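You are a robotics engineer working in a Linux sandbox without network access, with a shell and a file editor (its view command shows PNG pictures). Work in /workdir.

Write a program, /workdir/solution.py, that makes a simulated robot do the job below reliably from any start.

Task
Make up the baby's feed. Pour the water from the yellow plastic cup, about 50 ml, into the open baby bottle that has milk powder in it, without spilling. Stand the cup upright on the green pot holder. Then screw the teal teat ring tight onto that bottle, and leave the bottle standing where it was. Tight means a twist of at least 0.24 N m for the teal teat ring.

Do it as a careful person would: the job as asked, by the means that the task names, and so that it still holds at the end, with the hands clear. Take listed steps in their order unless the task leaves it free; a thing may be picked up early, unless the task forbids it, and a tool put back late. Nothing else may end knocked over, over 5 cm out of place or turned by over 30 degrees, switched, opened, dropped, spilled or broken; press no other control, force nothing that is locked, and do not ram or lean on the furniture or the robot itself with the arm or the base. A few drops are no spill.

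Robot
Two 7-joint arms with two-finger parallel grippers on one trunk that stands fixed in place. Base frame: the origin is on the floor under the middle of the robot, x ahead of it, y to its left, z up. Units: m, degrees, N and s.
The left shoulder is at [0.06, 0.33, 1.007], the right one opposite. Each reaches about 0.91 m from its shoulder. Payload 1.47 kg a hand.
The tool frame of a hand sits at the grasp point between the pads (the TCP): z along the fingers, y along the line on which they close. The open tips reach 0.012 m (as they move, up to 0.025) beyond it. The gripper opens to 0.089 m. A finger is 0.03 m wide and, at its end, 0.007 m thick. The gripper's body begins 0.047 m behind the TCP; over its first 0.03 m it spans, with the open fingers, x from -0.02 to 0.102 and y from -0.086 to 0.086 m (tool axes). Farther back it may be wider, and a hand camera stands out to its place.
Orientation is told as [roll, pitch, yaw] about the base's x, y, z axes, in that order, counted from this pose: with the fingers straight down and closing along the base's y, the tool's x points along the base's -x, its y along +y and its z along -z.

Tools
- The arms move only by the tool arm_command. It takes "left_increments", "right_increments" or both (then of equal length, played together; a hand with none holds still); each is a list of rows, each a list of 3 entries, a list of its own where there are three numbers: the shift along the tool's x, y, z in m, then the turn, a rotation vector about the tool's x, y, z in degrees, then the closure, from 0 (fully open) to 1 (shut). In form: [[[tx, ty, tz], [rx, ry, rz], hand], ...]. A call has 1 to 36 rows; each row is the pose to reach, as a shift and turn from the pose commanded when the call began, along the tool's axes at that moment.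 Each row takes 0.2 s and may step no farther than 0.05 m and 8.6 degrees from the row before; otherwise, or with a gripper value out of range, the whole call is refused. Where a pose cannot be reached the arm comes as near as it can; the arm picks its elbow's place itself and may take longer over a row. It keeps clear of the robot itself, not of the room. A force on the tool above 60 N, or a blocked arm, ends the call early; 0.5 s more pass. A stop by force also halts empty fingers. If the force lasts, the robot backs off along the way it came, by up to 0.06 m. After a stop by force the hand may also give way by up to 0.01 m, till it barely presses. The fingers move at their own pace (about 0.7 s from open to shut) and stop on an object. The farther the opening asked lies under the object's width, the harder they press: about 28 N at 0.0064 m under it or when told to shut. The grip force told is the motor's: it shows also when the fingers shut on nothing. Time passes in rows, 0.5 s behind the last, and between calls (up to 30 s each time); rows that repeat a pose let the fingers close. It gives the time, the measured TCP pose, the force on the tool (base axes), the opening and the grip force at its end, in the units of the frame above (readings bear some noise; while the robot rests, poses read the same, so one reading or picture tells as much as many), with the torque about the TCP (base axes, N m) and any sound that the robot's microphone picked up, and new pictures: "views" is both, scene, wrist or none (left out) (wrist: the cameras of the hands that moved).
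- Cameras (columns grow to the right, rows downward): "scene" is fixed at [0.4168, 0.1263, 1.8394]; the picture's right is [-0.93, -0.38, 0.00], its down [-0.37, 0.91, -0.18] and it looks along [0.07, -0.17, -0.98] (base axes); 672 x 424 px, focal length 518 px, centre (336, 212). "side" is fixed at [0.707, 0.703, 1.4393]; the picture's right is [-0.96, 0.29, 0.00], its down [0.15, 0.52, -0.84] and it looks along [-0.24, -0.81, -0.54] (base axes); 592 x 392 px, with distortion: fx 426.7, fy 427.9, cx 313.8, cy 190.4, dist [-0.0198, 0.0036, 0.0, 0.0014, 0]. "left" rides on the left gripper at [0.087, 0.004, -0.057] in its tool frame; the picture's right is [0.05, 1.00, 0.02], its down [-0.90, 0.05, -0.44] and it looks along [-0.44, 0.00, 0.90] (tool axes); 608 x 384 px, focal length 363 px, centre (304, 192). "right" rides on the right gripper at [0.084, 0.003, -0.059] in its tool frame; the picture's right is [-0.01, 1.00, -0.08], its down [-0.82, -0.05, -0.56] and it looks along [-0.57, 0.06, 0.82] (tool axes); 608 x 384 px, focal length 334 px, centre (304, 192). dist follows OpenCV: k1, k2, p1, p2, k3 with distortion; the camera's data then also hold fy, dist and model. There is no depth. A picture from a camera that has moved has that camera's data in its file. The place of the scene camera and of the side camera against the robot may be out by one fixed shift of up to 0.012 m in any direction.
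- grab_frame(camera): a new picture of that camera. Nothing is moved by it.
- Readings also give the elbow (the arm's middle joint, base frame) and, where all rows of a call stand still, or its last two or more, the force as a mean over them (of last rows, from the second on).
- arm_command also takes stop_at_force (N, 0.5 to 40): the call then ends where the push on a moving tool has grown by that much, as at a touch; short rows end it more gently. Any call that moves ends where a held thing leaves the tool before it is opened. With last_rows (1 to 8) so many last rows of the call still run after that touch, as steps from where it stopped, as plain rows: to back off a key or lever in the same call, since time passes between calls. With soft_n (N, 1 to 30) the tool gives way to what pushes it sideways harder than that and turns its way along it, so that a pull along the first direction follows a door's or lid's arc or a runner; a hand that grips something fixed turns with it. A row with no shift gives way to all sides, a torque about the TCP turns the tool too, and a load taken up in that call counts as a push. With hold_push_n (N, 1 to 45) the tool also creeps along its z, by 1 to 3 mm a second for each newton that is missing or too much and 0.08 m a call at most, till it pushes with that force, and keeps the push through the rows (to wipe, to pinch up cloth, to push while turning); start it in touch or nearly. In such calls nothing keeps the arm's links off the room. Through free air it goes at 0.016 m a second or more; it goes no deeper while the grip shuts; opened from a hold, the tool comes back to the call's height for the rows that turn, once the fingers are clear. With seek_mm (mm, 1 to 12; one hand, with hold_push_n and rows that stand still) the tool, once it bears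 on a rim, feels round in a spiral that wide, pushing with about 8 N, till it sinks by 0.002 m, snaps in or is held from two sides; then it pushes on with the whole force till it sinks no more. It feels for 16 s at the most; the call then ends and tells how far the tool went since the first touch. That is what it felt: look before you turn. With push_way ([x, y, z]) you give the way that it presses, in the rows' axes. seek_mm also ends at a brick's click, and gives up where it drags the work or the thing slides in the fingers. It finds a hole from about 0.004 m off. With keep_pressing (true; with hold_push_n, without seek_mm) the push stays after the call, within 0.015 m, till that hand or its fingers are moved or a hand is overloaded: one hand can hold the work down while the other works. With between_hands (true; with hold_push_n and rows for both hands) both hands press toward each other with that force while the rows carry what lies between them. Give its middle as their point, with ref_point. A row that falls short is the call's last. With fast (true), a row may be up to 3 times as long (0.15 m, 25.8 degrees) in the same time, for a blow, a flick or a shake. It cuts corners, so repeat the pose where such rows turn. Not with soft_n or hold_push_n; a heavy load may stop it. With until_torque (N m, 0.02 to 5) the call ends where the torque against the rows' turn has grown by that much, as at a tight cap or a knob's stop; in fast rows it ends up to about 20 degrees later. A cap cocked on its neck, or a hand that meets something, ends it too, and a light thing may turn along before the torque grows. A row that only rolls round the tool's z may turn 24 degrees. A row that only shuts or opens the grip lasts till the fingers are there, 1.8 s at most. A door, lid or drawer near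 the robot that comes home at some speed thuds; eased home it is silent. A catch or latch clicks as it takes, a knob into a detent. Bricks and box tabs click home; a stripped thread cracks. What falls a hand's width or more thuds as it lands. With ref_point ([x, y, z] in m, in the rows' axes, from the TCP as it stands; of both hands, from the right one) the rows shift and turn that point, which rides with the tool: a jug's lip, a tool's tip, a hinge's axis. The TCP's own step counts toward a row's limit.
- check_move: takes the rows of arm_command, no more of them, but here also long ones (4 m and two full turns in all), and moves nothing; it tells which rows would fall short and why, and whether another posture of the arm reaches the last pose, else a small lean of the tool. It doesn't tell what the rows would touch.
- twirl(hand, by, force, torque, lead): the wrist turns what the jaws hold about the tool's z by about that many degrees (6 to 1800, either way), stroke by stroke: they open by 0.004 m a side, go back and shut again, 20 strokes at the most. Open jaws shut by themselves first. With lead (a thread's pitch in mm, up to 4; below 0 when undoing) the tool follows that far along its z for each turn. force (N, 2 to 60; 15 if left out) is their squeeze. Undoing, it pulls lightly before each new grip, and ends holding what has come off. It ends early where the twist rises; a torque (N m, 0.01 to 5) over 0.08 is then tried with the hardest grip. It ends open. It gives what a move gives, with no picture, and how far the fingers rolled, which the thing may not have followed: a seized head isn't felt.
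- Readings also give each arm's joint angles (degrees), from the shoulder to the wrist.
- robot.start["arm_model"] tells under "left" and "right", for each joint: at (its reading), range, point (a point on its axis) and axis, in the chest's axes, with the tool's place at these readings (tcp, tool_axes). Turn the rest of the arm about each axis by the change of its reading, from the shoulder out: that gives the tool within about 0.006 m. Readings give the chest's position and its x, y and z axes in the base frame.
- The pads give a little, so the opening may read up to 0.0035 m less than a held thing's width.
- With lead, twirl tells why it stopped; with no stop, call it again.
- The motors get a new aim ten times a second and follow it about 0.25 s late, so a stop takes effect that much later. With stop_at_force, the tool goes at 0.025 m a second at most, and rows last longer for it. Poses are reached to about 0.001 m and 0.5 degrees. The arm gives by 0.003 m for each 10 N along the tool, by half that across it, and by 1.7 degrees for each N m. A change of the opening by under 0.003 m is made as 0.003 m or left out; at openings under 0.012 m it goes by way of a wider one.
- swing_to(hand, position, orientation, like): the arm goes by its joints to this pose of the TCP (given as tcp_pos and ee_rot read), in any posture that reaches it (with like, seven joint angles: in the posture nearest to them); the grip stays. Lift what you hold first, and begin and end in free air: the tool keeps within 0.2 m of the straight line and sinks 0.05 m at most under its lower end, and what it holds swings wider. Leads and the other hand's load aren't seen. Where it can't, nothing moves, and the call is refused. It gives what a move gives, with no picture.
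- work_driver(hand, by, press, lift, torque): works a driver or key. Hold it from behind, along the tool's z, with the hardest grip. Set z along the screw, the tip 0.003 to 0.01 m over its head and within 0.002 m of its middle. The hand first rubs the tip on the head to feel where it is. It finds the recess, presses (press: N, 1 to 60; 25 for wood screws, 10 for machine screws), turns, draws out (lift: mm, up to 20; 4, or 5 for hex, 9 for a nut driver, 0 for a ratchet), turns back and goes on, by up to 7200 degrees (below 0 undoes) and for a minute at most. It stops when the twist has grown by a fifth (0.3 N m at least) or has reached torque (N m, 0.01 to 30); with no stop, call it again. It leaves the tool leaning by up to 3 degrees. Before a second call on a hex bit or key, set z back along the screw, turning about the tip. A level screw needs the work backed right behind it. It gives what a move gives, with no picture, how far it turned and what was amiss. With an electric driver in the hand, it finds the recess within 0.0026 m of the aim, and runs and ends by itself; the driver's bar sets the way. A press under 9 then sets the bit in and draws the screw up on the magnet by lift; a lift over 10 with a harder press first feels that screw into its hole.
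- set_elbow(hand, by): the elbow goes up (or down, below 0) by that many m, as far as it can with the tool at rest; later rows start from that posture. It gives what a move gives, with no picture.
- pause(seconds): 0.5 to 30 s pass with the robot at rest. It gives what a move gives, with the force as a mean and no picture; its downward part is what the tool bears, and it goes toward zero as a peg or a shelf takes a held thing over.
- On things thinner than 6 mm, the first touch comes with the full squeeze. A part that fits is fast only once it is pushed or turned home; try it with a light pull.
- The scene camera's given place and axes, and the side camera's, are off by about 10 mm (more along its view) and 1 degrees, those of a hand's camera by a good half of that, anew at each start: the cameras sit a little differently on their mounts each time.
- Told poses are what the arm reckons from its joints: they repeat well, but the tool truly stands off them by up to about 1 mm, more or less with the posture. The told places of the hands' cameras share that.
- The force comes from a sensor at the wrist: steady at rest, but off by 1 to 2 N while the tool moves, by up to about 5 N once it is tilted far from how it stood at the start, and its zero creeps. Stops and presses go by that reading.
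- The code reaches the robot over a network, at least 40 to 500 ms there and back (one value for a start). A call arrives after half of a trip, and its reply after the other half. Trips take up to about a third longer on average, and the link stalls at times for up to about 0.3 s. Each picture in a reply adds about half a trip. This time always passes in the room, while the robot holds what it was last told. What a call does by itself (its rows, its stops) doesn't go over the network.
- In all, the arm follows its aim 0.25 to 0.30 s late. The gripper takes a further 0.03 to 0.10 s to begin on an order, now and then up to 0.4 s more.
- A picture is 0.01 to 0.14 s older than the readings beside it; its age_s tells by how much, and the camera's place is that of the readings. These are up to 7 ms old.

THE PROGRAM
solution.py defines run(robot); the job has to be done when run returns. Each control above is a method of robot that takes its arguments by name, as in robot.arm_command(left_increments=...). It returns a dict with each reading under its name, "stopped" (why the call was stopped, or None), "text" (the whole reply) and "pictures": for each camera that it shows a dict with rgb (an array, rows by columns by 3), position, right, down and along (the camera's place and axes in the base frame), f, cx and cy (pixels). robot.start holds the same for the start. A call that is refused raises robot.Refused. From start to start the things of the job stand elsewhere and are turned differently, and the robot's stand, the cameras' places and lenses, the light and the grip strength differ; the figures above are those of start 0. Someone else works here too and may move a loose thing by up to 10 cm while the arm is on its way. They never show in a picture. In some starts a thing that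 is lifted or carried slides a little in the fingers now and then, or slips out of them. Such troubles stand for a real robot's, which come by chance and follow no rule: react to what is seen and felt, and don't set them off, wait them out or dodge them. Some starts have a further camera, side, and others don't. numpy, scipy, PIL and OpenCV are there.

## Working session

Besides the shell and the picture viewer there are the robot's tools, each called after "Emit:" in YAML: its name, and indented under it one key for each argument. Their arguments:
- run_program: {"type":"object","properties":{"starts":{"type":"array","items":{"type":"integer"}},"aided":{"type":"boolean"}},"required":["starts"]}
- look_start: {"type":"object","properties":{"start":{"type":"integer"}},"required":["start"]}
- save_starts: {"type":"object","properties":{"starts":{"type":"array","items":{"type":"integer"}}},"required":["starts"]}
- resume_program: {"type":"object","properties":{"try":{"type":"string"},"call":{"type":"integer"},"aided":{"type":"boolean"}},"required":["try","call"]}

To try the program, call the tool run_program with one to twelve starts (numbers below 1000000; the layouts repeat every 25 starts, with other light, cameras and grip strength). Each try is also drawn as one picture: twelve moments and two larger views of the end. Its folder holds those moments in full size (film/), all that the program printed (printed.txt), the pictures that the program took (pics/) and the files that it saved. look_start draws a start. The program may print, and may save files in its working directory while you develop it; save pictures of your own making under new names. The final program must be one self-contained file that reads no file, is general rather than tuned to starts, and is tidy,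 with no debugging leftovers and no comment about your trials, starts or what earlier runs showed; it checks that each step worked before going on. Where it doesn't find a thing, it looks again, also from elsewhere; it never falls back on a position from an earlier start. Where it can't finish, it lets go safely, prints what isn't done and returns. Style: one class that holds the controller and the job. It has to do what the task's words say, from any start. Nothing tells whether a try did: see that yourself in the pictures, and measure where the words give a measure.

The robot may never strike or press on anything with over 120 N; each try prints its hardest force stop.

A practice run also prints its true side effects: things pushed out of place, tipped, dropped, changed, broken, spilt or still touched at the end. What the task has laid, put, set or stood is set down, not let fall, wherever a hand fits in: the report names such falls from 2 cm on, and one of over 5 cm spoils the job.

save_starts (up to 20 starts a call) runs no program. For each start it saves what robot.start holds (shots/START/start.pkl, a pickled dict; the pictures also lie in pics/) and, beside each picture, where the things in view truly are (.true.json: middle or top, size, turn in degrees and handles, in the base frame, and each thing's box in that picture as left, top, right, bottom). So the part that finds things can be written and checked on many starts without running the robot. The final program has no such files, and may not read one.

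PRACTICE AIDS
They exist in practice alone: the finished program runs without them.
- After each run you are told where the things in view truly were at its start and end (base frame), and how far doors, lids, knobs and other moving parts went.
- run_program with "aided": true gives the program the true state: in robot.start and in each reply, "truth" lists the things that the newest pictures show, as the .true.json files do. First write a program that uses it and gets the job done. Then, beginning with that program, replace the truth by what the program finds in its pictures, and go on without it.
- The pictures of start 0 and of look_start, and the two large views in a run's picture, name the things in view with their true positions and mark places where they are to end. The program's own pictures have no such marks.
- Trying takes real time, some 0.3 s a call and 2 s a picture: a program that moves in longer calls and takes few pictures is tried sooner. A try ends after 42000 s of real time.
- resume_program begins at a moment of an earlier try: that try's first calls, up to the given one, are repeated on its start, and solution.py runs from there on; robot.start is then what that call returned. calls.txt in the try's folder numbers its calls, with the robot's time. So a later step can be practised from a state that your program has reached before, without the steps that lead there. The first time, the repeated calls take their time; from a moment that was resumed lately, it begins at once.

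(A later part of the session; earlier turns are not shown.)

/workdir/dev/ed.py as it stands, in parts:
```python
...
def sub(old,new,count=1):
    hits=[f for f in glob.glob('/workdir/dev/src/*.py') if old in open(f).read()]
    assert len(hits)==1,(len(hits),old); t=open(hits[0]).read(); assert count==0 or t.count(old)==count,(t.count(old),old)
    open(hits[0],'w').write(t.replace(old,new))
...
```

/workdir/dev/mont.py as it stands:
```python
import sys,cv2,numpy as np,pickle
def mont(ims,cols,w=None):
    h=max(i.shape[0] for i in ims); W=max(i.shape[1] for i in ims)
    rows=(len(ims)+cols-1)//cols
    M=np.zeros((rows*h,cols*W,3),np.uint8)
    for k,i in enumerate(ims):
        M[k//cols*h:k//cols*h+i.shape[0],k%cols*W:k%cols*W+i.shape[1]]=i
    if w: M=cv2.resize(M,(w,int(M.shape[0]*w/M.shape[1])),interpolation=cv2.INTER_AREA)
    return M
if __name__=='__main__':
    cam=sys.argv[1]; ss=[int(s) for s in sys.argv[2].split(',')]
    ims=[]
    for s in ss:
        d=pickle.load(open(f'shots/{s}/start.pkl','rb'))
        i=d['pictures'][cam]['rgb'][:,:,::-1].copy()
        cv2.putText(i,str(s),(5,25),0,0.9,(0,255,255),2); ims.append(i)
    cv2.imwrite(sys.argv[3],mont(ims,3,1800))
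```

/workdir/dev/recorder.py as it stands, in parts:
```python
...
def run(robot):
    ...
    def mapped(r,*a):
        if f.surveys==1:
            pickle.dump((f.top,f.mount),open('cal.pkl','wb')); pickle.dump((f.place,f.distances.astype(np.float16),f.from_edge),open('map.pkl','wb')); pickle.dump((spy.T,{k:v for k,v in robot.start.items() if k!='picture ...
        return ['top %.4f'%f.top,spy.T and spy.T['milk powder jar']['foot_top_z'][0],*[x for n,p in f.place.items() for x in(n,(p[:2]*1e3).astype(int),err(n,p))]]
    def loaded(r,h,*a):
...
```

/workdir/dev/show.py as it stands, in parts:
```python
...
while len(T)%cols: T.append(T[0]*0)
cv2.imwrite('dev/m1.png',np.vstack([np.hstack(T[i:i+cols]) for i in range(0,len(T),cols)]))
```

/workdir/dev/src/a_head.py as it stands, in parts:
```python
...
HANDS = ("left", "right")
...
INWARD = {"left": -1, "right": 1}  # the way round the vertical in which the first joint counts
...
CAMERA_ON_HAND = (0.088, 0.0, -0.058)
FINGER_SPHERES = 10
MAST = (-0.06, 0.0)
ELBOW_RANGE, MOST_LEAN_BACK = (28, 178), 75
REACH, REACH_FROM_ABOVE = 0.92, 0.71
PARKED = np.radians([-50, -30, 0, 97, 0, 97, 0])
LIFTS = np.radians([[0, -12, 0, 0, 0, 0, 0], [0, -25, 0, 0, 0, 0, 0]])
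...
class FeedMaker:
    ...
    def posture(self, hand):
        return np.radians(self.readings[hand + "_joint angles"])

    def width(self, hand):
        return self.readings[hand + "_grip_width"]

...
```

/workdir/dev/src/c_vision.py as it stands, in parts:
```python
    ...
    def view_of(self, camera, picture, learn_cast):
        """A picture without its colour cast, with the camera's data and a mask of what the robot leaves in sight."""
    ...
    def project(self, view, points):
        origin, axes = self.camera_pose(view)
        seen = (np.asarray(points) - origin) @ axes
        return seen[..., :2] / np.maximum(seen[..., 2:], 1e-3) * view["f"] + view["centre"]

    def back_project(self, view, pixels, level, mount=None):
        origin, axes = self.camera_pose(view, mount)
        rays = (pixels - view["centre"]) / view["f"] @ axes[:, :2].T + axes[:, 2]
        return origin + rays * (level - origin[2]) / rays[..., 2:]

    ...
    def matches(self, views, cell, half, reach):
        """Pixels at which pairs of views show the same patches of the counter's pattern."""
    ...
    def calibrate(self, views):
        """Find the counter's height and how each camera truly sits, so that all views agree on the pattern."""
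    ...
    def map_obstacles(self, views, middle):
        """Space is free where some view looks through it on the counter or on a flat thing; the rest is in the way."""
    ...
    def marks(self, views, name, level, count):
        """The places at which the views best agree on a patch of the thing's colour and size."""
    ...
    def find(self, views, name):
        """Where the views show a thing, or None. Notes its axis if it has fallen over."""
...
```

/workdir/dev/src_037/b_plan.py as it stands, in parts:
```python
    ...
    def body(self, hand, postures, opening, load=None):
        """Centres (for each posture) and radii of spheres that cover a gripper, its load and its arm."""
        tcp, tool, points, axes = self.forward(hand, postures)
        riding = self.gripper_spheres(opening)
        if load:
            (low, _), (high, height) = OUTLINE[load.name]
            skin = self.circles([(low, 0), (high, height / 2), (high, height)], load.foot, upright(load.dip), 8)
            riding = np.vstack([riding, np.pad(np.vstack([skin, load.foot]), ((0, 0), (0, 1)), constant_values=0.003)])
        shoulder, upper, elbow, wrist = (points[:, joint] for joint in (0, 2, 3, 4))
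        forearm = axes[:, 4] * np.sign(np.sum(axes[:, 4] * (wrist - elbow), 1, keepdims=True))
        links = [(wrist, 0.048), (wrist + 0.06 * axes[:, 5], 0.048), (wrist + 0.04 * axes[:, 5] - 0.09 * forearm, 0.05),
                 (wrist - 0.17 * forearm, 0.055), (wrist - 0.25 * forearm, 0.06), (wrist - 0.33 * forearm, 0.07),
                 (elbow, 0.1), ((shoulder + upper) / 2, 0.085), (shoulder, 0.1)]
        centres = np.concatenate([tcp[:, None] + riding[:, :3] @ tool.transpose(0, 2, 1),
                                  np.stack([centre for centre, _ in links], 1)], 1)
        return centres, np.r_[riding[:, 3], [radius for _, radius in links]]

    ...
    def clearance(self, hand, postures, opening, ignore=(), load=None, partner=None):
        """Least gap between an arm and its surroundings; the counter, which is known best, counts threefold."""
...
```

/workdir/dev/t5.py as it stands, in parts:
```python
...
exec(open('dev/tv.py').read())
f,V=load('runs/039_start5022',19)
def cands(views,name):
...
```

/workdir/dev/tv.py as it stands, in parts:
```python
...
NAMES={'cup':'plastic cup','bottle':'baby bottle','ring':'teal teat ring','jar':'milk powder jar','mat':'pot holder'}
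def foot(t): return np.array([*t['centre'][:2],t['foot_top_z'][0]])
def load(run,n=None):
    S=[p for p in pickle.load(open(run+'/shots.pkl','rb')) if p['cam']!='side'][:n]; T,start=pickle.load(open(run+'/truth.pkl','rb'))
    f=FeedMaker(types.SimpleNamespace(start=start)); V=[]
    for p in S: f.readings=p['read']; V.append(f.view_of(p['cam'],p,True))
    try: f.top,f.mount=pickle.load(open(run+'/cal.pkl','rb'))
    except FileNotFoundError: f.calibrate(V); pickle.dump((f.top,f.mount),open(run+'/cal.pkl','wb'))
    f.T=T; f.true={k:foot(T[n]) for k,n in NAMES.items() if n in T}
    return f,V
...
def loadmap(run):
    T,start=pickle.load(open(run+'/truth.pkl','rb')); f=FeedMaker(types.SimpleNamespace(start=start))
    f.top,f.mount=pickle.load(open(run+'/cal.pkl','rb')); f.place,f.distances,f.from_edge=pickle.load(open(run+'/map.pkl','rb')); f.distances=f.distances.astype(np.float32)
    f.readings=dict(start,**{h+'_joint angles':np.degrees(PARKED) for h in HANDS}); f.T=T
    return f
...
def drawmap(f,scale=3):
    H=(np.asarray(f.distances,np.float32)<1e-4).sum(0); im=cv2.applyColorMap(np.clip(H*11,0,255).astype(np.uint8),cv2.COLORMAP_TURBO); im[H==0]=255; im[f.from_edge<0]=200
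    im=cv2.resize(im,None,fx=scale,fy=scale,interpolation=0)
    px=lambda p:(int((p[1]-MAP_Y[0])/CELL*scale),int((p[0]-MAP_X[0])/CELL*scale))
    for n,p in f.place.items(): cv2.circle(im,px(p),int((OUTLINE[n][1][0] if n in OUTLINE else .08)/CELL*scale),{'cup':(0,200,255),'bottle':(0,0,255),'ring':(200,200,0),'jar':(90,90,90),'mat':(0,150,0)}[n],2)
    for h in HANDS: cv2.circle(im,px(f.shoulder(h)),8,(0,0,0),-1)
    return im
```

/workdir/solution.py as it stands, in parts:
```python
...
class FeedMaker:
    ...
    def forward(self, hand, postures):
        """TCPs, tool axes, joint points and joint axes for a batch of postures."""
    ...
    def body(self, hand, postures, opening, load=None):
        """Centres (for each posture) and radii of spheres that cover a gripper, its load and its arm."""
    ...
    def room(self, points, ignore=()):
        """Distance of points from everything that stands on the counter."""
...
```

```bash
cd /workdir && sed -n 594,805p solution.py
```

```text
    def camera_pose(self, view, mount=None):
        correction = (mount or self.mount)[view["camera"]]
        return (view["origin"] + view["axes"] @ correction[:3],
                view["axes"] @ Rotation.from_rotvec(correction[3:]).as_matrix())

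    def project(self, view, points):
        origin, axes = self.camera_pose(view)
        seen = (np.asarray(points) - origin) @ axes
        return seen[..., :2] / np.maximum(seen[..., 2:], 1e-3) * view["f"] + view["centre"]

    def back_project(self, view, pixels, level, mount=None):
        origin, axes = self.camera_pose(view, mount)
        rays = (pixels - view["centre"]) / view["f"] @ axes[:, :2].T + axes[:, 2]
        return origin + rays * (level - origin[2]) / rays[..., 2:]

    def covered(self, view, points):
        """Mask of the convex body that these points span."""
        hull = cv2.convexHull(np.clip(self.project(view, points), -5000, 5000).round().astype(np.int32))
        return cv2.fillConvexPoly(np.zeros(view["light"].shape, np.uint8), hull, 1)

    def sample(self, view, image, points):
        """What an image of that view shows at a two-dimensional array of points; zero outside it."""
        pixels = self.project(view, points).astype(np.float32)
        return cv2.remap(image.astype(np.float32), pixels[..., 0], pixels[..., 1], cv2.INTER_LINEAR)

    def flatten(self, view, image, grid):
        """As sample, for a level grid."""
        origin, axes = self.camera_pose(view)
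        plane = axes.T @ np.c_[grid[0, 1] - grid[0, 0], grid[1, 0] - grid[0, 0], grid[0, 0] - origin]
        plane[:2] = view["f"] * plane[:2] + np.outer(view["centre"], plane[2])
        return cv2.warpPerspective(np.float32(image), plane, grid.shape[1::-1],
                                   flags=cv2.INTER_LINEAR | cv2.WARP_INVERSE_MAP)

    @staticmethod
    def grid(cell, level, x_range=MAP_X, y_range=MAP_Y):
        return np.stack(np.broadcast_arrays(np.arange(*x_range, cell)[:, None], np.arange(*y_range, cell), level), -1)

    @staticmethod
    def coloured(view, name, strictness=1.0):
        least, most, pale, deep, brightness = COLOUR[name]
        return cv2.inRange(np.float32(view["hsv"]), (least, pale * strictness, brightness), (most, deep, 999)) > 0

    def texture(self, view, grid, cell, usable):
        """The fine pattern of a view laid on a level grid, and where it is valid."""
        valid = self.flatten(view, cv2.erode(view["clear"] & usable, np.ones((7, 7))), grid) > 0.99
        light, weight = self.flatten(view, view["light"], grid) * valid, np.float32(valid)
        fine, broad = (cv2.GaussianBlur(light, (0, 0), sigma) / (cv2.GaussianBlur(weight, (0, 0), sigma) + 1e-6)
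                       for sigma in (0.0012 / cell, 0.006 / cell))
        return np.tanh((fine - broad) / 0.05) * weight, valid

    # ---------------------------------------------------------------- the counter

    @staticmethod
    def peak(scores):
        """Offset of a clear correlation peak from the middle, in cells, or None."""
        row, column = np.unravel_index(scores.argmax(), scores.shape)
        if scores[row, column] < 0.55 or min(row, column) == 0 or max(row, column) == len(scores) - 1:
            return None
        near = scores[row - 1:row + 2, column - 1:column + 2]
        slope = np.array([near[2, 1] - near[0, 1], near[1, 2] - near[1, 0]]) / 2
        mixed = (near[2, 2] + near[0, 0] - near[0, 2] - near[2, 0]) / 4
        curve = 2 * near[1, 1] * np.eye(2) - [[near[2, 1] + near[0, 1], mixed], [mixed, near[1, 2] + near[1, 0]]]
        flat, sharp = np.linalg.eigvalsh(curve)
        if flat <= 0.3 * sharp:
            return None
        return np.array([row, column]) - len(scores) // 2 + np.linalg.solve(curve, slope)

    def matches(self, views, cell, half, reach):
        """Pixels at which pairs of views show the same patches of the counter's pattern."""
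        grid, edge, stride = self.grid(cell, self.top), half + reach, int(0.045 / cell)
        patterns, whole = [], []
        for view in views:
            pattern, valid = self.texture(view, grid, cell, view["hsv"][..., 1] < 0.22)
            patterns.append(np.uint8(128 + 127 * pattern))
            whole.append(cv2.blur(np.float32(valid), (2 * half + 1,) * 2)[edge:-edge:stride, edge:-edge:stride] > 0.97)
        for a, b in itertools.combinations(range(len(views)), 2):
            pairs = []
            for row, column in np.argwhere(whole[a] & whole[b]) * stride + edge:
                patch = patterns[a][row - half:row + half + 1, column - half:column + half + 1]
                area = patterns[b][row - edge:row + edge + 1, column - edge:column + edge + 1]
                offset = self.peak(cv2.matchTemplate(area, patch, cv2.TM_CCOEFF_NORMED))
                if offset is not None:
                    pairs.append([grid[row, column], grid[row, column] + np.r_[offset * cell, 0]])
            if pairs:
                first, second = np.transpose(pairs, (1, 0, 2))
                yield views[a], self.project(views[a], first), views[b], self.project(views[b], second)

    def calibrate(self, views):
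        """Find the counter's height and how each camera truly sits, so that all views agree on the pattern."""
        def disagreement(values, matches, spread):
            level, mount = values[0], dict(zip(CAMERAS, values[1:].reshape(3, 6)))
            gaps = [self.back_project(a, in_a, level, mount) - self.back_project(b, in_b, level, mount)
                    for a, in_a, b, in_b in matches]
            return np.r_[np.vstack(gaps)[:, :2].ravel(), values[1:] * spread / 0.02]

        for cell, half, reach, spread in ((0.003, 12, 16, 0.004), (0.0015, 16, 5, 0.0005)):
            matches = list(self.matches(views, cell, half, reach))
            if len(matches) < len(views):
                raise RuntimeError("the views of the counter do not match")
            values = least_squares(disagreement, np.hstack([self.top] + [self.mount[camera] for camera in CAMERAS]),
                                   args=(matches, spread), loss="cauchy", f_scale=spread, max_nfev=25).x
            self.top, self.mount = values[0], dict(zip(CAMERAS, values[1:].reshape(3, 6)))

    def surface_masks(self, views, grid, cell, counter):
        """For each view, the cells of a level grid at which it shows the same pattern as the other views."""
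        def blur(image, sigma=0.007):
            return cv2.GaussianBlur(image, (0, 0), sigma / cell)

        patterns, bright = np.zeros((len(views),) + grid.shape[:2], np.float16), 0
        valid, agreement = np.zeros(patterns.shape, bool), np.ones_like(patterns)
        for index, view in enumerate(views):
            pattern, valid[index] = self.texture(view, grid, cell, view["hsv"][..., 1] < (0.22 if counter else 2))
            patterns[index] = pattern / np.sqrt(blur(pattern ** 2, 0.004) + 1e-3)
            bright += valid[index] & (self.flatten(view, view["light"], grid) > np.median(view["light"]) + 0.5)
        if counter:
            valid &= cv2.dilate(opened(bright > 0.7 * valid.sum(0), 4), disc(3)) == 0
            patterns *= valid

        def weighted(index):
            return patterns[index] * np.clip(np.float32(agreement[index]), 0.1, 1) ** 2

        for _ in range(2):
            total = sum(map(weighted, range(len(views))))
            for index, pattern in enumerate(map(np.float32, patterns)):
                rest = (total - weighted(index)) * valid[index]
                strength = np.sqrt(blur(pattern ** 2) * blur(rest ** 2) + 1e-4)
                agreement[index] = blur(pattern * rest) / strength * valid[index]
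        masks = []
        for agreed in agreement > 0.6:
            _, labels, stats, _ = cv2.connectedComponentsWithStats(opened(agreed, 3))
            large = stats[:, cv2.CC_STAT_AREA] * cell ** 2 > (0.08 if counter else 0.06) ** 2
            masks.append((large[labels] & (labels > 0)).astype(np.uint8))
        return masks

    def map_obstacles(self, views, middle):
        """Space is free where some view looks through it on the counter or on a flat thing; the rest is in the way."""
        heights, cells = np.arange(0, MAP_HEIGHT, 0.01) + 0.005, self.grid(CELL, self.top)[..., :2]
        free = np.zeros((len(heights),) + cells.shape[:2], np.uint8)
        for level in (MAT_HEIGHT, 0):
            grid = self.grid(CELL / 2, self.top + level)
            masks = self.surface_masks(views, grid, CELL / 2, level == 0)
            for view, mask in zip(views, masks):
                if level:
                    mask |= opened(self.flatten(view, self.coloured(view, "mat") * view["clear"], grid) > 0.5, 4)
                origin = self.camera_pose(view)[0]
                for index in np.flatnonzero(heights > level):
                    stretch = (origin[2] - self.top - level) / (origin[2] - self.top - heights[index])
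                    at = ((origin[:2] + (cells - origin[:2]) * stretch - cells[0, 0]) * 2 / CELL).astype(np.float32)
                    free[index] |= cv2.remap(mask, at[..., 1], at[..., 0], cv2.INTER_NEAREST)
        labels, _ = ndimage.label(np.any(masks, 0)[::2, ::2] & (distance(cells, middle) < 0.55))
        bare = cells[labels == 1 + np.argmax(np.bincount(labels.ravel())[1:])]
        normals = along(np.arange(-70, 70, 0.5))[:, :2]
        depths = normals @ bare.T
        edges = np.percentile(depths, 0.3, axis=1)
        front = np.argmax((depths < edges[:, None] + 0.02).sum(1))
        self.from_edge = cells @ normals[front] - edges[front]

        for name in OUTLINE.keys() & self.place.keys():
            foot, radius, height, axis = self.cylinder_of(name)
            for rise in np.linspace(0, height, 4):
                free[:, distance(cells, foot + rise * axis) < radius + 0.022] = 1
        self.distances = np.ones((len(heights) + 12,) + cells.shape[:2], np.float32)
        support = (self.from_edge > 0.03).astype(np.uint8)
        for index in range(len(heights)):
            support = opened(support & (free[index] == 0) & (self.from_edge > 0), 1)
            aside = cv2.distanceTransform(1 - support, cv2.DIST_L2, cv2.DIST_MASK_PRECISE) * CELL
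            for layer, gaps in enumerate(self.distances):
                np.minimum(gaps, np.hypot(aside, 0.01 * max(0, layer - index - 1)), out=gaps)
            support = cv2.dilate(support, disc(1))

    # ---------------------------------------------------------------- finding things

    def votes(self, views, images, grid):
        """Mean of one image per view over the views that show each point of a grid."""
        clear = [self.flatten(view, view["clear"], grid) for view in views]
        total = sum(self.flatten(view, image, grid) * weight for view, image, weight in zip(views, images, clear))
        return total / (sum(clear) + 0.05 * len(views))

    @staticmethod
    def summits(scores, grid, gap, least):
        """The points of a grid with the highest scores, no two within a gap of so many cells."""
        while scores.max() > least:
            row, column = np.unravel_index(scores.argmax(), scores.shape)
            yield grid[row, column].copy()
            cv2.circle(scores, (int(column), int(row)), gap, 0, -1)

    def marks(self, views, name, level, count):
        """The places at which the views best agree on a patch of the thing's colour and size."""
        heights, inner, outer = MARK[name]
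        core, gap = disc(round(inner / CELL)), round(outer / CELL)
        surround = disc(gap + 3) - np.pad(disc(gap), 3)
        masks = [self.coloured(view, name) for view in views]
        layers = [self.votes(views, masks, self.grid(CELL, level + height)) for height in heights]
        scores = np.min([cv2.filter2D(votes, -1, core / core.sum()) - cv2.filter2D(votes, -1, surround / surround.sum())
                         for votes in layers], 0)
        return itertools.islice(self.summits(scores, self.grid(CELL, level), gap, 0.22), count)

    def lip_marks(self, views, count):
        """The places over which the views best agree on a thin, pale circle like the open bottle's lip."""
        cell = CELL / 3
        grid = self.grid(cell, self.top + LIP_HEIGHT)
        ridges = []
        for view in views:
            white = np.float32(view["white"])
            ridges.append(np.float16(np.tanh((white - cv2.medianBlur(np.uint8(40 * white), 11) / 40) / 0.3)))
        radius = round((LIP_INSIDE + LIP_OUTSIDE) / 2 / cell)
        inside, lip, outside = (cv2.circle(np.zeros((2 * radius + 7,) * 2), (radius + 3,) * 2, radius + more, 1)
                                for more in (-3, 0, 3))
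        scores = cv2.filter2D(self.votes(views, ridges, grid), -1,
                              lip / lip.sum() - (inside / inside.sum() + outside / outside.sum()) / 2)
        return [top - LIP_HEIGHT * UP for top in itertools.islice(self.summits(scores, grid, 2 * radius, 0.05), count)]
```

```bash
cd /workdir && cat >> dev/tv.py <<'EOF'
def surveys(run):
    "indices at which the surveys of a recorded run begin"
    S=pickle.load(open(run+'/shots.pkl','rb')); cams=[p['cam'] for p in S]
    return S,[i for i in range(len(S)-15) if cams[i]=='scene' and cams[i+1:i+7]==['left']*6]
def again(f,S,i):
    W=[]
    for p in S[i:i+19]:
        if W and 'sweep' not in p.get('tag',['sweep']): break
        f.readings=p['read']; W.append(dict(f.view_of(p['cam'],p,True),rgb=p['rgb'])); f.T.update({t['name']:t for t in p['truth'] or []})
    f.true={k:foot(f.T[n]) for k,n in NAMES.items() if n in f.T}
    return W
EOF
cat > dev/t7.py <<'EOF'
import sys; sys.path.insert(0,'dev')
from tv import *
run='runs/039_start5018'; g=loadmap(run); A=drawmap(g,3)
f,V=load(run,19); S,I=surveys(run); W=again(f,S,I[1]); f.calibrate(W); f.tight=f.capped=f.poured=True
f.place={n:f.find(W,n) for n in('mat','cup','bottle','jar')}; f.map_obstacles(W,np.array([.5,-.25,0])); B=drawmap(f,3)
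print(f.place['jar']*1e3,[p*1e3 for p in f.marks(W,'jar',f.top,4)],[p*1e3 for p in f.marks(V,'jar',f.top,4)])
q=np.radians([[-40,50,7,66,53,74,-112]]); f.readings=g.readings
print('gap first map %.0f second %.0f'%(g.clearance('right',q,.05,['bottle'])[0]*1e3,f.clearance('right',q,.05,['bottle'])[0]*1e3))
cv2.imwrite('dev/m1.png',np.hstack([A[:600,:700],B[:600,:700]]))
EOF
python dev/t7.py
```

```text
[ 375.  -640.   840.1] [array([ 375. , -640. ,  840.1]), array([ 590. , -375. ,  840.1]), array([135. , 265. , 840.1]), array([710. ,  95. , 840.1])] [array([ 595. , -370. ,  840.1]), array([ 375. , -640. ,  840.1]), array([135. , 265. , 840.1]), array([ 705. , -555. ,  840.1])]
gap first map 24 second 38
```

View /workdir/dev/m1.png

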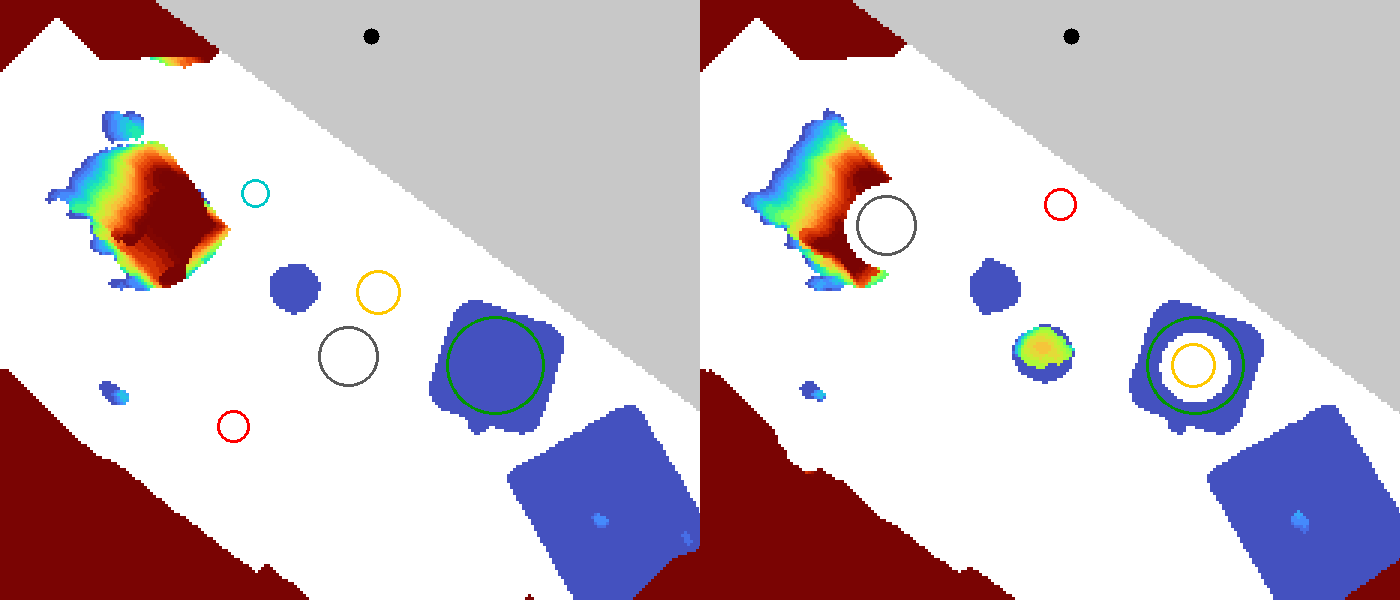

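```bash
cd /workdir && cat > dev/t8.py <<'EOF'
import sys; sys.path.insert(0,'dev')
from tv import *
run='runs/039_start5018'; g=loadmap(run)
for k in('electric kettle','kettle lid','kettle switch'): print(g.T[k])
for q in ([-40,47,6,42,52,91,-91],[-40,50,7,66,53,74,-112],[-40,54,9,64,54,69,-118],[-45,51,8,63,52,76,-117]):
    q=np.radians([np.array(q)+.5*np.sign(q)]); c,r=g.body('right',q,.05); d=g.room(c,['bottle'])-r
    print('tcp',g.forward('right',q)[0][0]*1e3,'joints',g.forward('right',q)[2][0,2:]*1e3)
    for i in range(-10,-1): print('  ',i,c[0,i]*1e3,r[i],'gap %.0f'%(d[0,i]*1e3))
S=pickle.load(open(run+'/shots.pkl','rb')); print(S[66]['read']['right_elbow'],S[66]['read']['right_joint angles'])
EOF
python dev/t8.py; ls runs/039_start5018/film runs/038_start5018/film; sed -n 178,236p solution.py
```

```text
{'name': 'electric kettle', 'centre': [0.357, -0.69, 0.938], 'size': [0.22, 0.164, 0.193], 'yaw': -177.0, 'tilt': 0, 'foot_top_z': [0.842, 1.035], 'handles': [[0.26, -0.695, 0.947]]}
{'name': 'kettle lid', 'centre': [0.384, -0.689, 1.026], 'moves': 'turns', 'axis': [0.06, -1.0, 0.0], 'pivot': [0.347, -0.69, 1.028], 'now': -0.0, 'shut_open': [0.0, 80.0]}
{'name': 'kettle switch', 'centre': [0.277, -0.694, 1.03], 'handles': [[0.267, -0.695, 1.029]], 'moves': 'turns', 'axis': [0.06, -1.0, 0.0], 'pivot': [0.292, -0.694, 1.035], 'now': 0.0, 'shut_open': [0.0, 12.0]}
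tcp [ 707.6 -567.6 1110.7] joints [[ 224.4 -470.3 1205. ]
 [ 255.1 -488.6 1166.5]
 [ 527.9 -695.6 1244.8]
 [ 527.9 -695.6 1244.8]
 [ 636.3 -671.6 1191.6]]
   -10 [ 579.1 -755.  1256.6] 0.046 gap 129
   -9 [ 527.9 -695.6 1244.8] 0.048 gap 80
   -8 [ 546.8 -669.3 1295.3] 0.048 gap 89
   -7 [ 467.8 -625.  1278.2] 0.05 gap 62
   -6 [ 390.5 -595.4 1244.3] 0.055 gap 56
   -5 [ 325.9 -548.3 1244. ] 0.06 gap 67
   -4 [ 261.2 -501.1 1243.8] 0.07 gap 102
   -3 [ 255.1 -488.6 1166.5] 0.1 gap 73
   -2 [ 142.3 -400.2 1106. ] 0.085 gap 116
tcp [ 709.  -567.6  909. ] joints [[ 232.1 -476.9 1193.4]
 [ 261.7 -493.1 1153.2]
 [ 543.4 -685.  1068.6]
 [ 543.4 -685.  1068.6]
 [ 638.4 -670.9  991.5]]
   -10 [ 581.8 -753.7 1057.7] 0.046 gap 84
   -9 [ 543.4 -685.  1068.6] 0.048 gap 22
   -8 [ 579.3 -672.4 1115.1] 0.048 gap 72
   -7 [ 499.7 -633.  1139.9] 0.05 gap 26
   -6 [ 415.7 -602.7 1144.8] 0.055 gap 19
   -5 [ 355.5 -564.  1180.6] 0.06 gap 51
   -4 [ 295.4 -525.2 1216.4] 0.07 gap 77
   -3 [ 261.7 -493.1 1153.2] 0.1 gap 60
   -2 [ 146.1 -403.5 1100.2] 0.085 gap 113
tcp [ 729.4 -572.2  884.1] joints [[ 241.6 -484.9 1177.2]
 [ 270.1 -497.8 1135. ]
 [ 554.4 -680.7 1039.8]
 [ 554.4 -680.7 1039.8]
 [ 651.4 -671.7  964.5]]
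   -10 [ 588.8 -751.4 1029. ] 0.046 gap 87
   -9 [ 554.4 -680.7 1039.8] 0.048 gap 31
   -8 [ 590.  -670.5 1087. ] 0.048 gap 71
   -7 [ 510.1 -633.4 1114. ] 0.05 gap 12
   -6 [ 425.8 -604.2 1120.5] 0.055 gap -1
   -5 [ 365.3 -568.2 1158.5] 0.06 gap 28
   -4 [ 304.7 -532.3 1196.5] 0.07 gap 71
   -3 [ 270.1 -497.8 1135. ] 0.1 gap 45
   -2 [ 150.9 -407.5 1092.1] 0.085 gap 110
tcp [ 691.4 -617.4  920.4] joints [[ 220.9 -493.6 1189.4]
 [ 249.1 -511.1 1148.8]
 [ 517.1 -726.4 1076.6]
 [ 517.1 -726.4 1076.6]
 [ 614.3 -717.  1001.5]]
   -10 [ 552.3 -796.8 1066.6] 0.046 gap 93
   -9 [ 517.1 -726.4 1076.6] 0.048 gap 18
   -8 [ 552.4 -715.3 1123.8] 0.048 gap 58
   -7 [ 475.4 -669.6 1145.4] 0.05 gap 21
   -6 [ 393.7 -633.  1147.1] 0.055 gap 17
   -5 [ 335.7 -589.1 1180.3] 0.06 gap 48
   -4 [ 277.7 -545.2 1213.5] 0.07 gap 70
   -3 [ 249.1 -511.1 1148.8] 0.1 gap 49
   -2 [ 140.5 -411.8 1098.2] 0.085 gap 103
[0.25, -0.5102, 1.1491] [-45.1, 51.4, 8.4, 63.2, 52.6, 76.5, -117.7]
runs/038_start5018/film:
00_0s.png
01_18s.png
02_42s.png
03_104s.png
04_132s.png
05_166s.png
06_203s.png
07_261s.png
08_325s.png
09_431s.png
10_538s.png
11_641s.png

runs/039_start5018/film:
00_0s.png
01_19s.png
02_43s.png
03_99s.png
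04_125s.png
05_152s.png
06_195s.png
07_239s.png
08_301s.png
09_393s.png
10_481s.png
11_575s.png

    def arm_model(self, hand):
        start = self.robot.start
        model, chest, origin = start["arm_model"][hand], np.array(start["chest axes"]), start["chest position"]
        axes = np.array(model["axis"]) @ chest
        axes /= np.linalg.norm(axes, axis=1, keepdims=True)
        return {"at": np.radians(model["at"]), "range": np.radians(model["range"]).T, "axes": axes,
                "points": np.array(model["point"]) @ chest + origin, "tcp": np.array(model["tcp"]) @ chest + origin,
                "tool": (np.array(model["tool_axes"]) @ chest).T, "skew": [np.cross(np.eye(3), a) for a in axes]}

    def measured(self, hand, like=np.zeros(6)):
        turn = Rotation.from_euler("xyz", self.readings[hand + "_ee_rot"], degrees=True).as_matrix()
        return pose_of(self.readings[hand + "_tcp_pos"], turn @ FINGERS_DOWN, like)

    def posture(self, hand):
        return np.radians(self.readings[hand + "_joint angles"])

    def width(self, hand):
        return self.readings[hand + "_grip_width"]

    def holder(self, name):
        return next((hand for hand, load in self.held.items() if load.name == name), None)

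    def shoulder(self, hand):
        return self.arms[hand]["points"][0]

    def polar(self, hand, points):
        """Bearing and level distance of points from the shoulder."""
        offset = np.asarray(points)[..., :2] - self.shoulder(hand)[:2]
        return np.degrees(np.arctan2(offset[..., 1], offset[..., 0])), np.linalg.norm(offset, axis=-1)

    def forward(self, hand, postures):
        """TCPs, tool axes, joint points and joint axes for a batch of postures."""
        arm = self.arms[hand]
        angles = np.atleast_2d(postures - arm["at"])[..., None, None]
        turn, shift = np.tile(np.eye(3), (len(angles), 1, 1)), 0
        points, axes = [], []
        for joint, (point, axis, skew) in enumerate(zip(arm["points"], arm["axes"], arm["skew"])):
            points.append(turn @ point + shift)
            axes.append(turn @ axis)
            angle = angles[:, joint]
            turn = turn @ (np.eye(3) + np.sin(angle) * skew + (1 - np.cos(angle)) * (skew @ skew))
            shift = points[-1] - turn @ point
        return turn @ arm["tcp"] + shift, turn @ arm["tool"], np.stack(points, 1), np.stack(axes, 1)

    def inverse(self, hand, postures, poses, rounds):
        """Move postures to poses by least joint motion, as the arm itself does. Also gives what is still missing."""
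        postures, wanted = np.atleast_2d(postures), axes_of(poses)
        for _ in range(rounds):
            tcp, tool, points, axes = self.forward(hand, postures)
            turn = Rotation.from_matrix(wanted @ tool.transpose(0, 2, 1)).as_rotvec()
            error = np.hstack([poses[..., :3] - tcp, 0.3 * turn])
            jacobian = np.concatenate([np.cross(axes, tcp[:, None] - points), 0.3 * axes], 2)
            square = jacobian.transpose(0, 2, 1) @ jacobian + 1e-5 * np.eye(6)
            step = (jacobian @ np.linalg.solve(square, error[..., None]))[..., 0]
            step /= np.maximum(1, np.abs(step).max(1, keepdims=True) / 0.3)
            postures = np.clip(postures + step, *self.arms[hand]["range"])
        return postures, np.linalg.norm(error, axis=1)
```

```bash
cd /workdir && cat > dev/t8.py <<'EOF'
import sys; sys.path.insert(0,'dev')
from tv import *
T={'left':[],'right':[]}
for run in sorted(glob.glob('runs/03[12]*/map.pkl')):
    run=run[:-8]; f=loadmap(run); S=pickle.load(open(run+'/shots.pkl','rb'))
    for p in S[19:]:
        if p['cam']!='scene': continue
        f.readings=p['read']; v=f.view_of('scene',p,True)
        for h in HANDS:
            q=f.posture(h)
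            if np.abs(q-PARKED).max()<.2: continue
            c,r=f.body(h,q,f.width(h)); ax=f.forward(h,q)[3][0,5]; w=c[0,-9]; ray=w-v['origin']; ray/=np.linalg.norm(ray)
            u=f.project(v,w).round().astype(int)
            if not(60<u[0]<p['rgb'].shape[1]-60 and 60<u[1]<p['rgb'].shape[0]-60): continue
            im=cv2.resize(p['rgb'][:,:,::-1].copy(),None,fx=2,fy=2)
            for i in range(-12,-2):
                e=f.project(v,c[0,i])*2+.5; cv2.circle(im,tuple(e.round().astype(int)),int(2*v['f']*r[i]/((c[0,i]-v['origin'])@v['axes'][:,2])),(0,0,255) if i in(-8,-7) else (0,200,0) if i>=-9 else (255,0,0),1)
            im=cv2.copyMakeBorder(im,230,230,230,230,0)[2*u[1]:2*u[1]+460,2*u[0]:2*u[0]+460].copy(); cv2.putText(im,'%s %s %.2f'%(h,run[-4:],abs(ax@ray)),(5,20),0,.6,(255,0,255),2)
            T[h].append((abs(ax@ray),im))
rows=[[im for _,im in sorted(T[h],key=lambda t:t[0])[:8:2]] for h in HANDS]; print([len(T[h]) for h in HANDS])
for r in rows:
    while len(r)<4: r.append(rows[0][0]*0)
cv2.imwrite('dev/m1.png',np.vstack([np.hstack(r) for r in rows]))
EOF
python dev/t8.py
```

```text
[26, 2]
```

View /workdir/dev/m1.png

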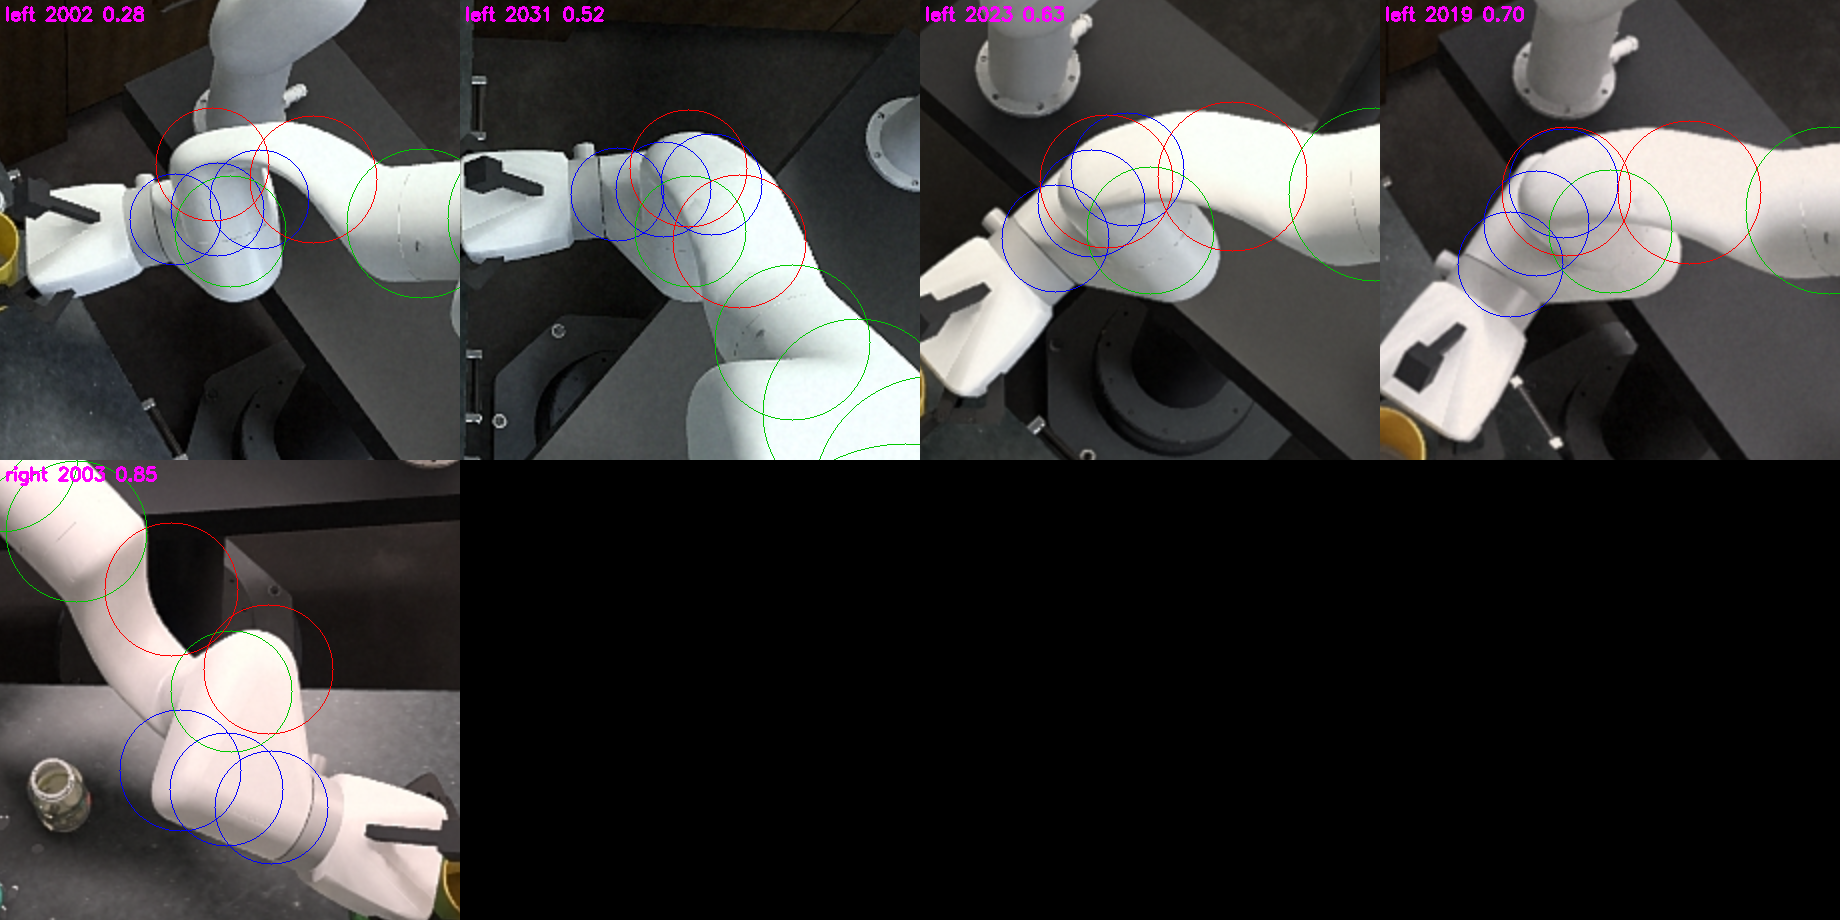

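```bash
cd /workdir && cat dev/ed.py && python - <<'EOF'
import sys; sys.path.insert(0,'dev')
from ed import *
sub('''        links = [(wrist, 0.048), (wrist + 0.06 * axes[:, 5], 0.048), (wrist + 0.04 * axes[:, 5] - 0.09 * forearm, 0.05),
                 (wrist - 0.17 * forearm, 0.055), (wrist - 0.25 * forearm, 0.06), (wrist - 0.33 * forearm, 0.07),
                 (elbow, 0.1), ((shoulder + upper) / 2, 0.085), (shoulder, 0.1)]
''','''        crank = -INWARD[hand] * axes[:, 5]
        links = [(wrist - back * forearm + aside * crank, radius) for back, aside, radius in FOREARM_SPHERES]
        links += [(elbow, 0.1), ((shoulder + upper) / 2, 0.085), (shoulder, 0.1)]
''')
sub('''FINGER_SPHERES = 10
''','''FINGER_SPHERES = 10
# Spheres round a forearm as (way back from the wrist, way toward the side to which it is cranked, radius).
FOREARM_SPHERES = ((0, -0.025, 0.05), (0, 0.01, 0.045), (0, 0.055, 0.048), (0.055, 0.06, 0.045), (0.105, 0.035, 0.05),
                   (0.16, 0, 0.056), (0.205, 0, 0.057), (0.26, 0, 0.06), (0.33, 0, 0.07))
''')
EOF
sed -i 's/w=c\[0,-9\]/w=c[0,-11]/; s/range(-12,-2)/range(-15,-2)/; s/if i in(-8,-7) else (0,200,0) if i>=-9/if i in(-10,-9,-8) else (0,200,0) if i>=-12/; s/runs\/03\[12\]\*/runs\/0[23]*/' dev/t8.py; sed -i 's/^    run=run\[:-8\]; f=loadmap(run); S=/    run=run[:-8]\n    if not glob.glob(run+"\/shots.pkl"): continue\n    f=loadmap(run); S=/' dev/t8.py; python dev/t8.py
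```

```text
import re,glob
def sub(old,new,count=1):
    hits=[f for f in glob.glob('/workdir/dev/src/*.py') if old in open(f).read()]
    assert len(hits)==1,(len(hits),old); t=open(hits[0]).read(); assert count==0 or t.count(old)==count,(t.count(old),old)
    open(hits[0],'w').write(t.replace(old,new))
def method(name,new):
    "replace method name by the text new"
    for f in glob.glob('/workdir/dev/src/*.py'):
        t=open(f).read(); m=re.search(r'^(    @staticmethod\n)?    def %s\(.*?(?=^    (?:def |@|# --)|^\S|\Z)'%name,t,re.S|re.M)
        if m: open(f,'w').write(t[:m.start()]+(new.strip('\n')+'\n\n' if new else '')+t[m.end():]); return
    raise KeyError(name)
[85, 11]
```

View /workdir/dev/m1.png

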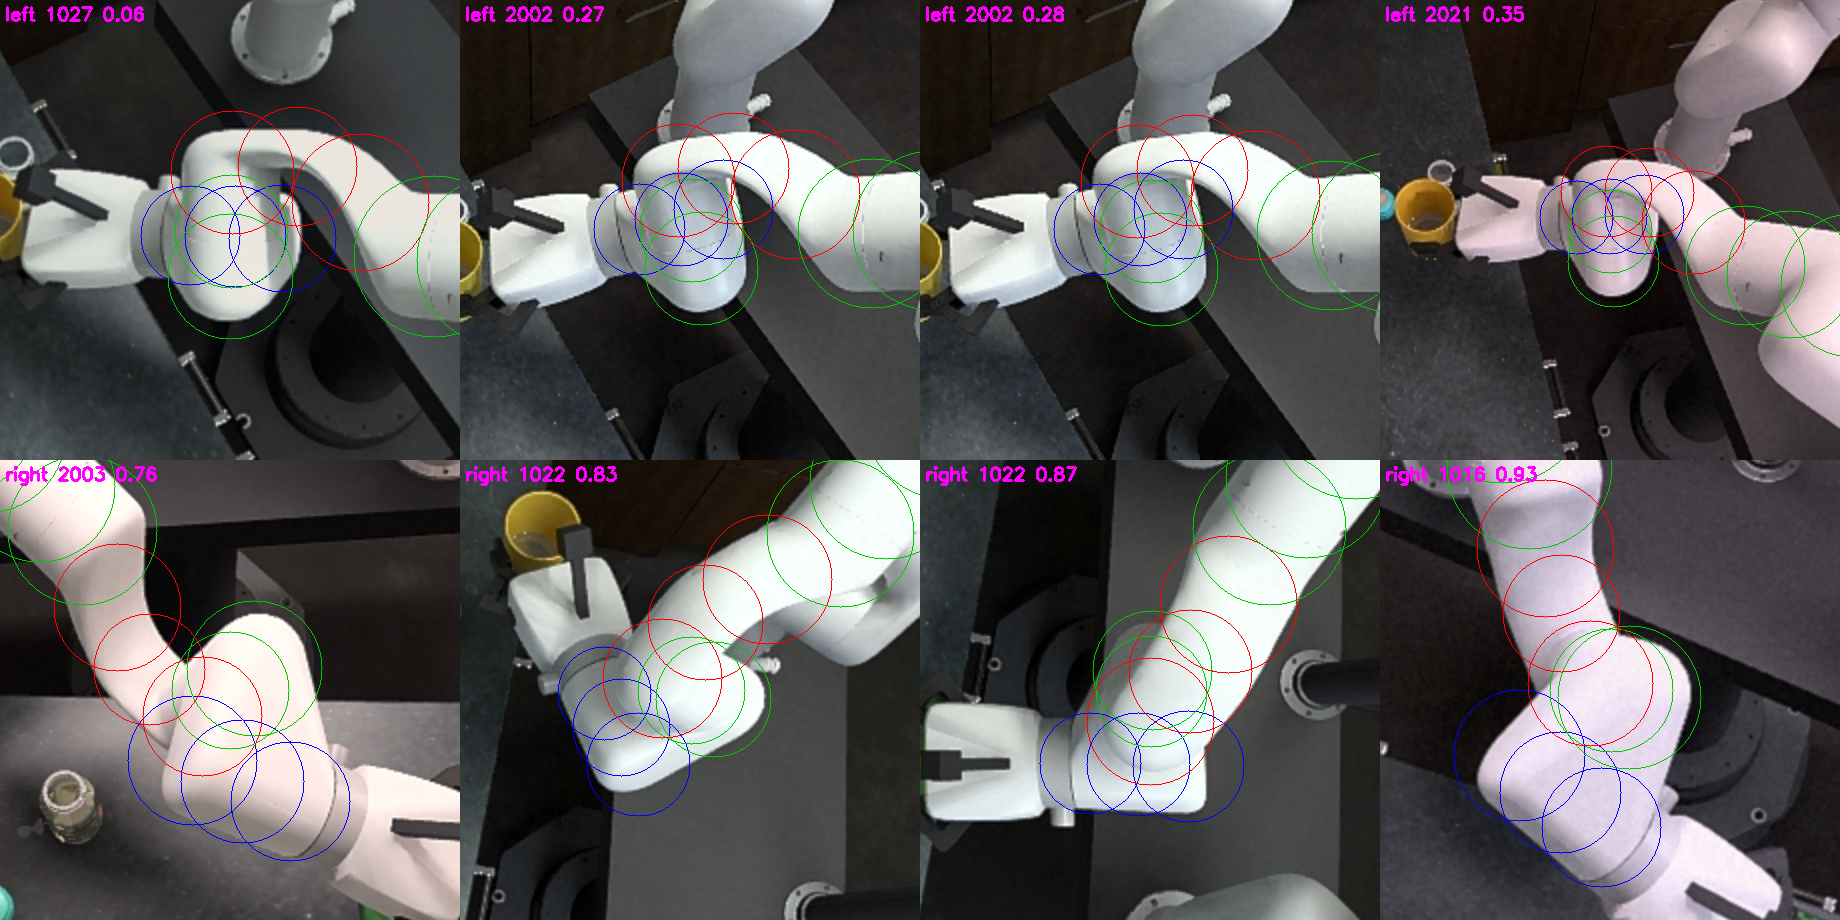

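```bash
cd /workdir; cat runs/0[23]*/raw.txt | grep -o "stopped in row.*" | sed 's/row [0-9]* ([a-z]* hand)//; s/[0-9.]\+//g' | sort | uniq -c | sort -rn | cut -c1-170; grep -h "grasp call" runs/0[23]*/log.txt | python -c "
import sys,re,numpy as np
J=np.array([[int(x) for x in re.findall(r'-?\d+',l.rsplit('[',1)[1])] for l in sys.stdin]); print(len(J),np.sort(np.abs(J[:,2]))[-25:])"
cat > dev/t9.py <<'EOF'
import sys; sys.path.insert(0,'dev')
from tv import *
def report(f,V):
    M=list(f.matches(V,.0015,16,5)); R={}
    for a,ia,b,ib in M: R.setdefault(a['camera'][0]+b['camera'][0],[]).append(np.linalg.norm((f.back_project(a,ia,f.top)-f.back_project(b,ib,f.top))[:,:2],axis=1))
    print('  top %.4f'%f.top,*['%s %s'%(k[0],v*1e3) for k,v in f.mount.items()]); print('  ',*['%s n%d med%.2f'%(k,len(np.hstack(v)),1e3*np.median(np.hstack(v))) for k,v in R.items()])
for run in('runs/039_start5022','runs/035_start2007','runs/031_start2022','runs/032_start2010'):
    f,V=load(run,19); S,I=surveys(run); print(run,f.true['jar'][2],{p['cam']:(p['f'],p.get('dist')) for p in S[:19]}); report(f,V)
    if len(I)>1: W=again(f,S,I[1]); f.calibrate(W); report(f,W)
EOF
python dev/t9.py
```

```text
    206 stopped in : the force on the tool changed by as much as was asked; the commanded pose now lies on the row's line, as far along as the tool got
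     50 stopped in : the torque grew by the amount asked; the commanded pose is now the measured one
     20 stopped in : it sank and bears again, or is held from two sides; the commanded pose is now the measured one
      3 stopped in : the held thing left the tool; the commanded pose is now the measured one
      1 stopped in : the arm was blocked; the commanded pose is now the measured one
      1 stopped in : the arm was blocked (forearm on something outside); the commanded pose is now the measured one
325 [  8   8   9  10  11  11  14  15  15  16  16  16  22  24  24  37  37  46
  47  48  53  53  53  57 126]
runs/039_start5022 0.845 {'scene': (556.5, None), 'left': (334.1, None), 'right': (382.0, None)}
  top 0.8436 l [-5.1 -2.8  0.4 -0.9 -7.6  3.1] r [-0.3 12.9 22.7 18.3 -4.9 -0.1] s [ -6.3  -0.7 -12.6 -10.4  -1.  -16.9]
   sl n360 med0.63 sr n435 med2.42 ll n1826 med0.93 lr n2131 med2.08 rr n822 med3.76
  top 0.8437 l [-5.3 -2.4  1.1 -0.4 -7.1  3. ] r [-0.3  3.5 18.8  6.  -3.3 -1.4] s [ -1.3  -5.1 -15.2 -13.7  -6.5 -18.8]
   sl n291 med2.06 sr n479 med1.65 ll n2016 med0.61 lr n1516 med4.15 rr n830 med1.78
runs/035_start2007 0.847 {'scene': (483.8, None), 'left': (377.2, None), 'right': (351.2, None)}
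  top 0.8460 l [ 7.8 -0.7 12.7 -1.8  2.3  5.1] r [-1.5 -1.7  2.6 11.8 -1.7  4. ] s [-1.9 -2.5 -7.9 -2.5 -2.3  0.4]
   sl n491 med0.47 sr n734 med0.47 ll n890 med1.73 lr n2033 med0.75 rr n1263 med0.76
  top 0.8482 l [ 7.6 -1.  10.3  0.7  1.7  5.4] r [-1.5 -3.1 -0.2 12.1 -1.2  4.8] s [ -1.2  -4.8 -11.9  -3.6  -2.8   1. ]
   sl n477 med0.29 sr n687 med0.55 ll n1001 med0.38 lr n1478 med0.58 rr n1070 med1.46Traceback (most recent call last):
  File "/workdir/dev/t9.py", line 8, in <module>
    f,V=load(run,19); S,I=surveys(run); print(run,f.true['jar'][2],{p['cam']:(p['f'],p.get('dist')) for p in S[:19]}); report(f,V)
                                                  ~~~~~~^^^^^^^
KeyError: 'jar'
```

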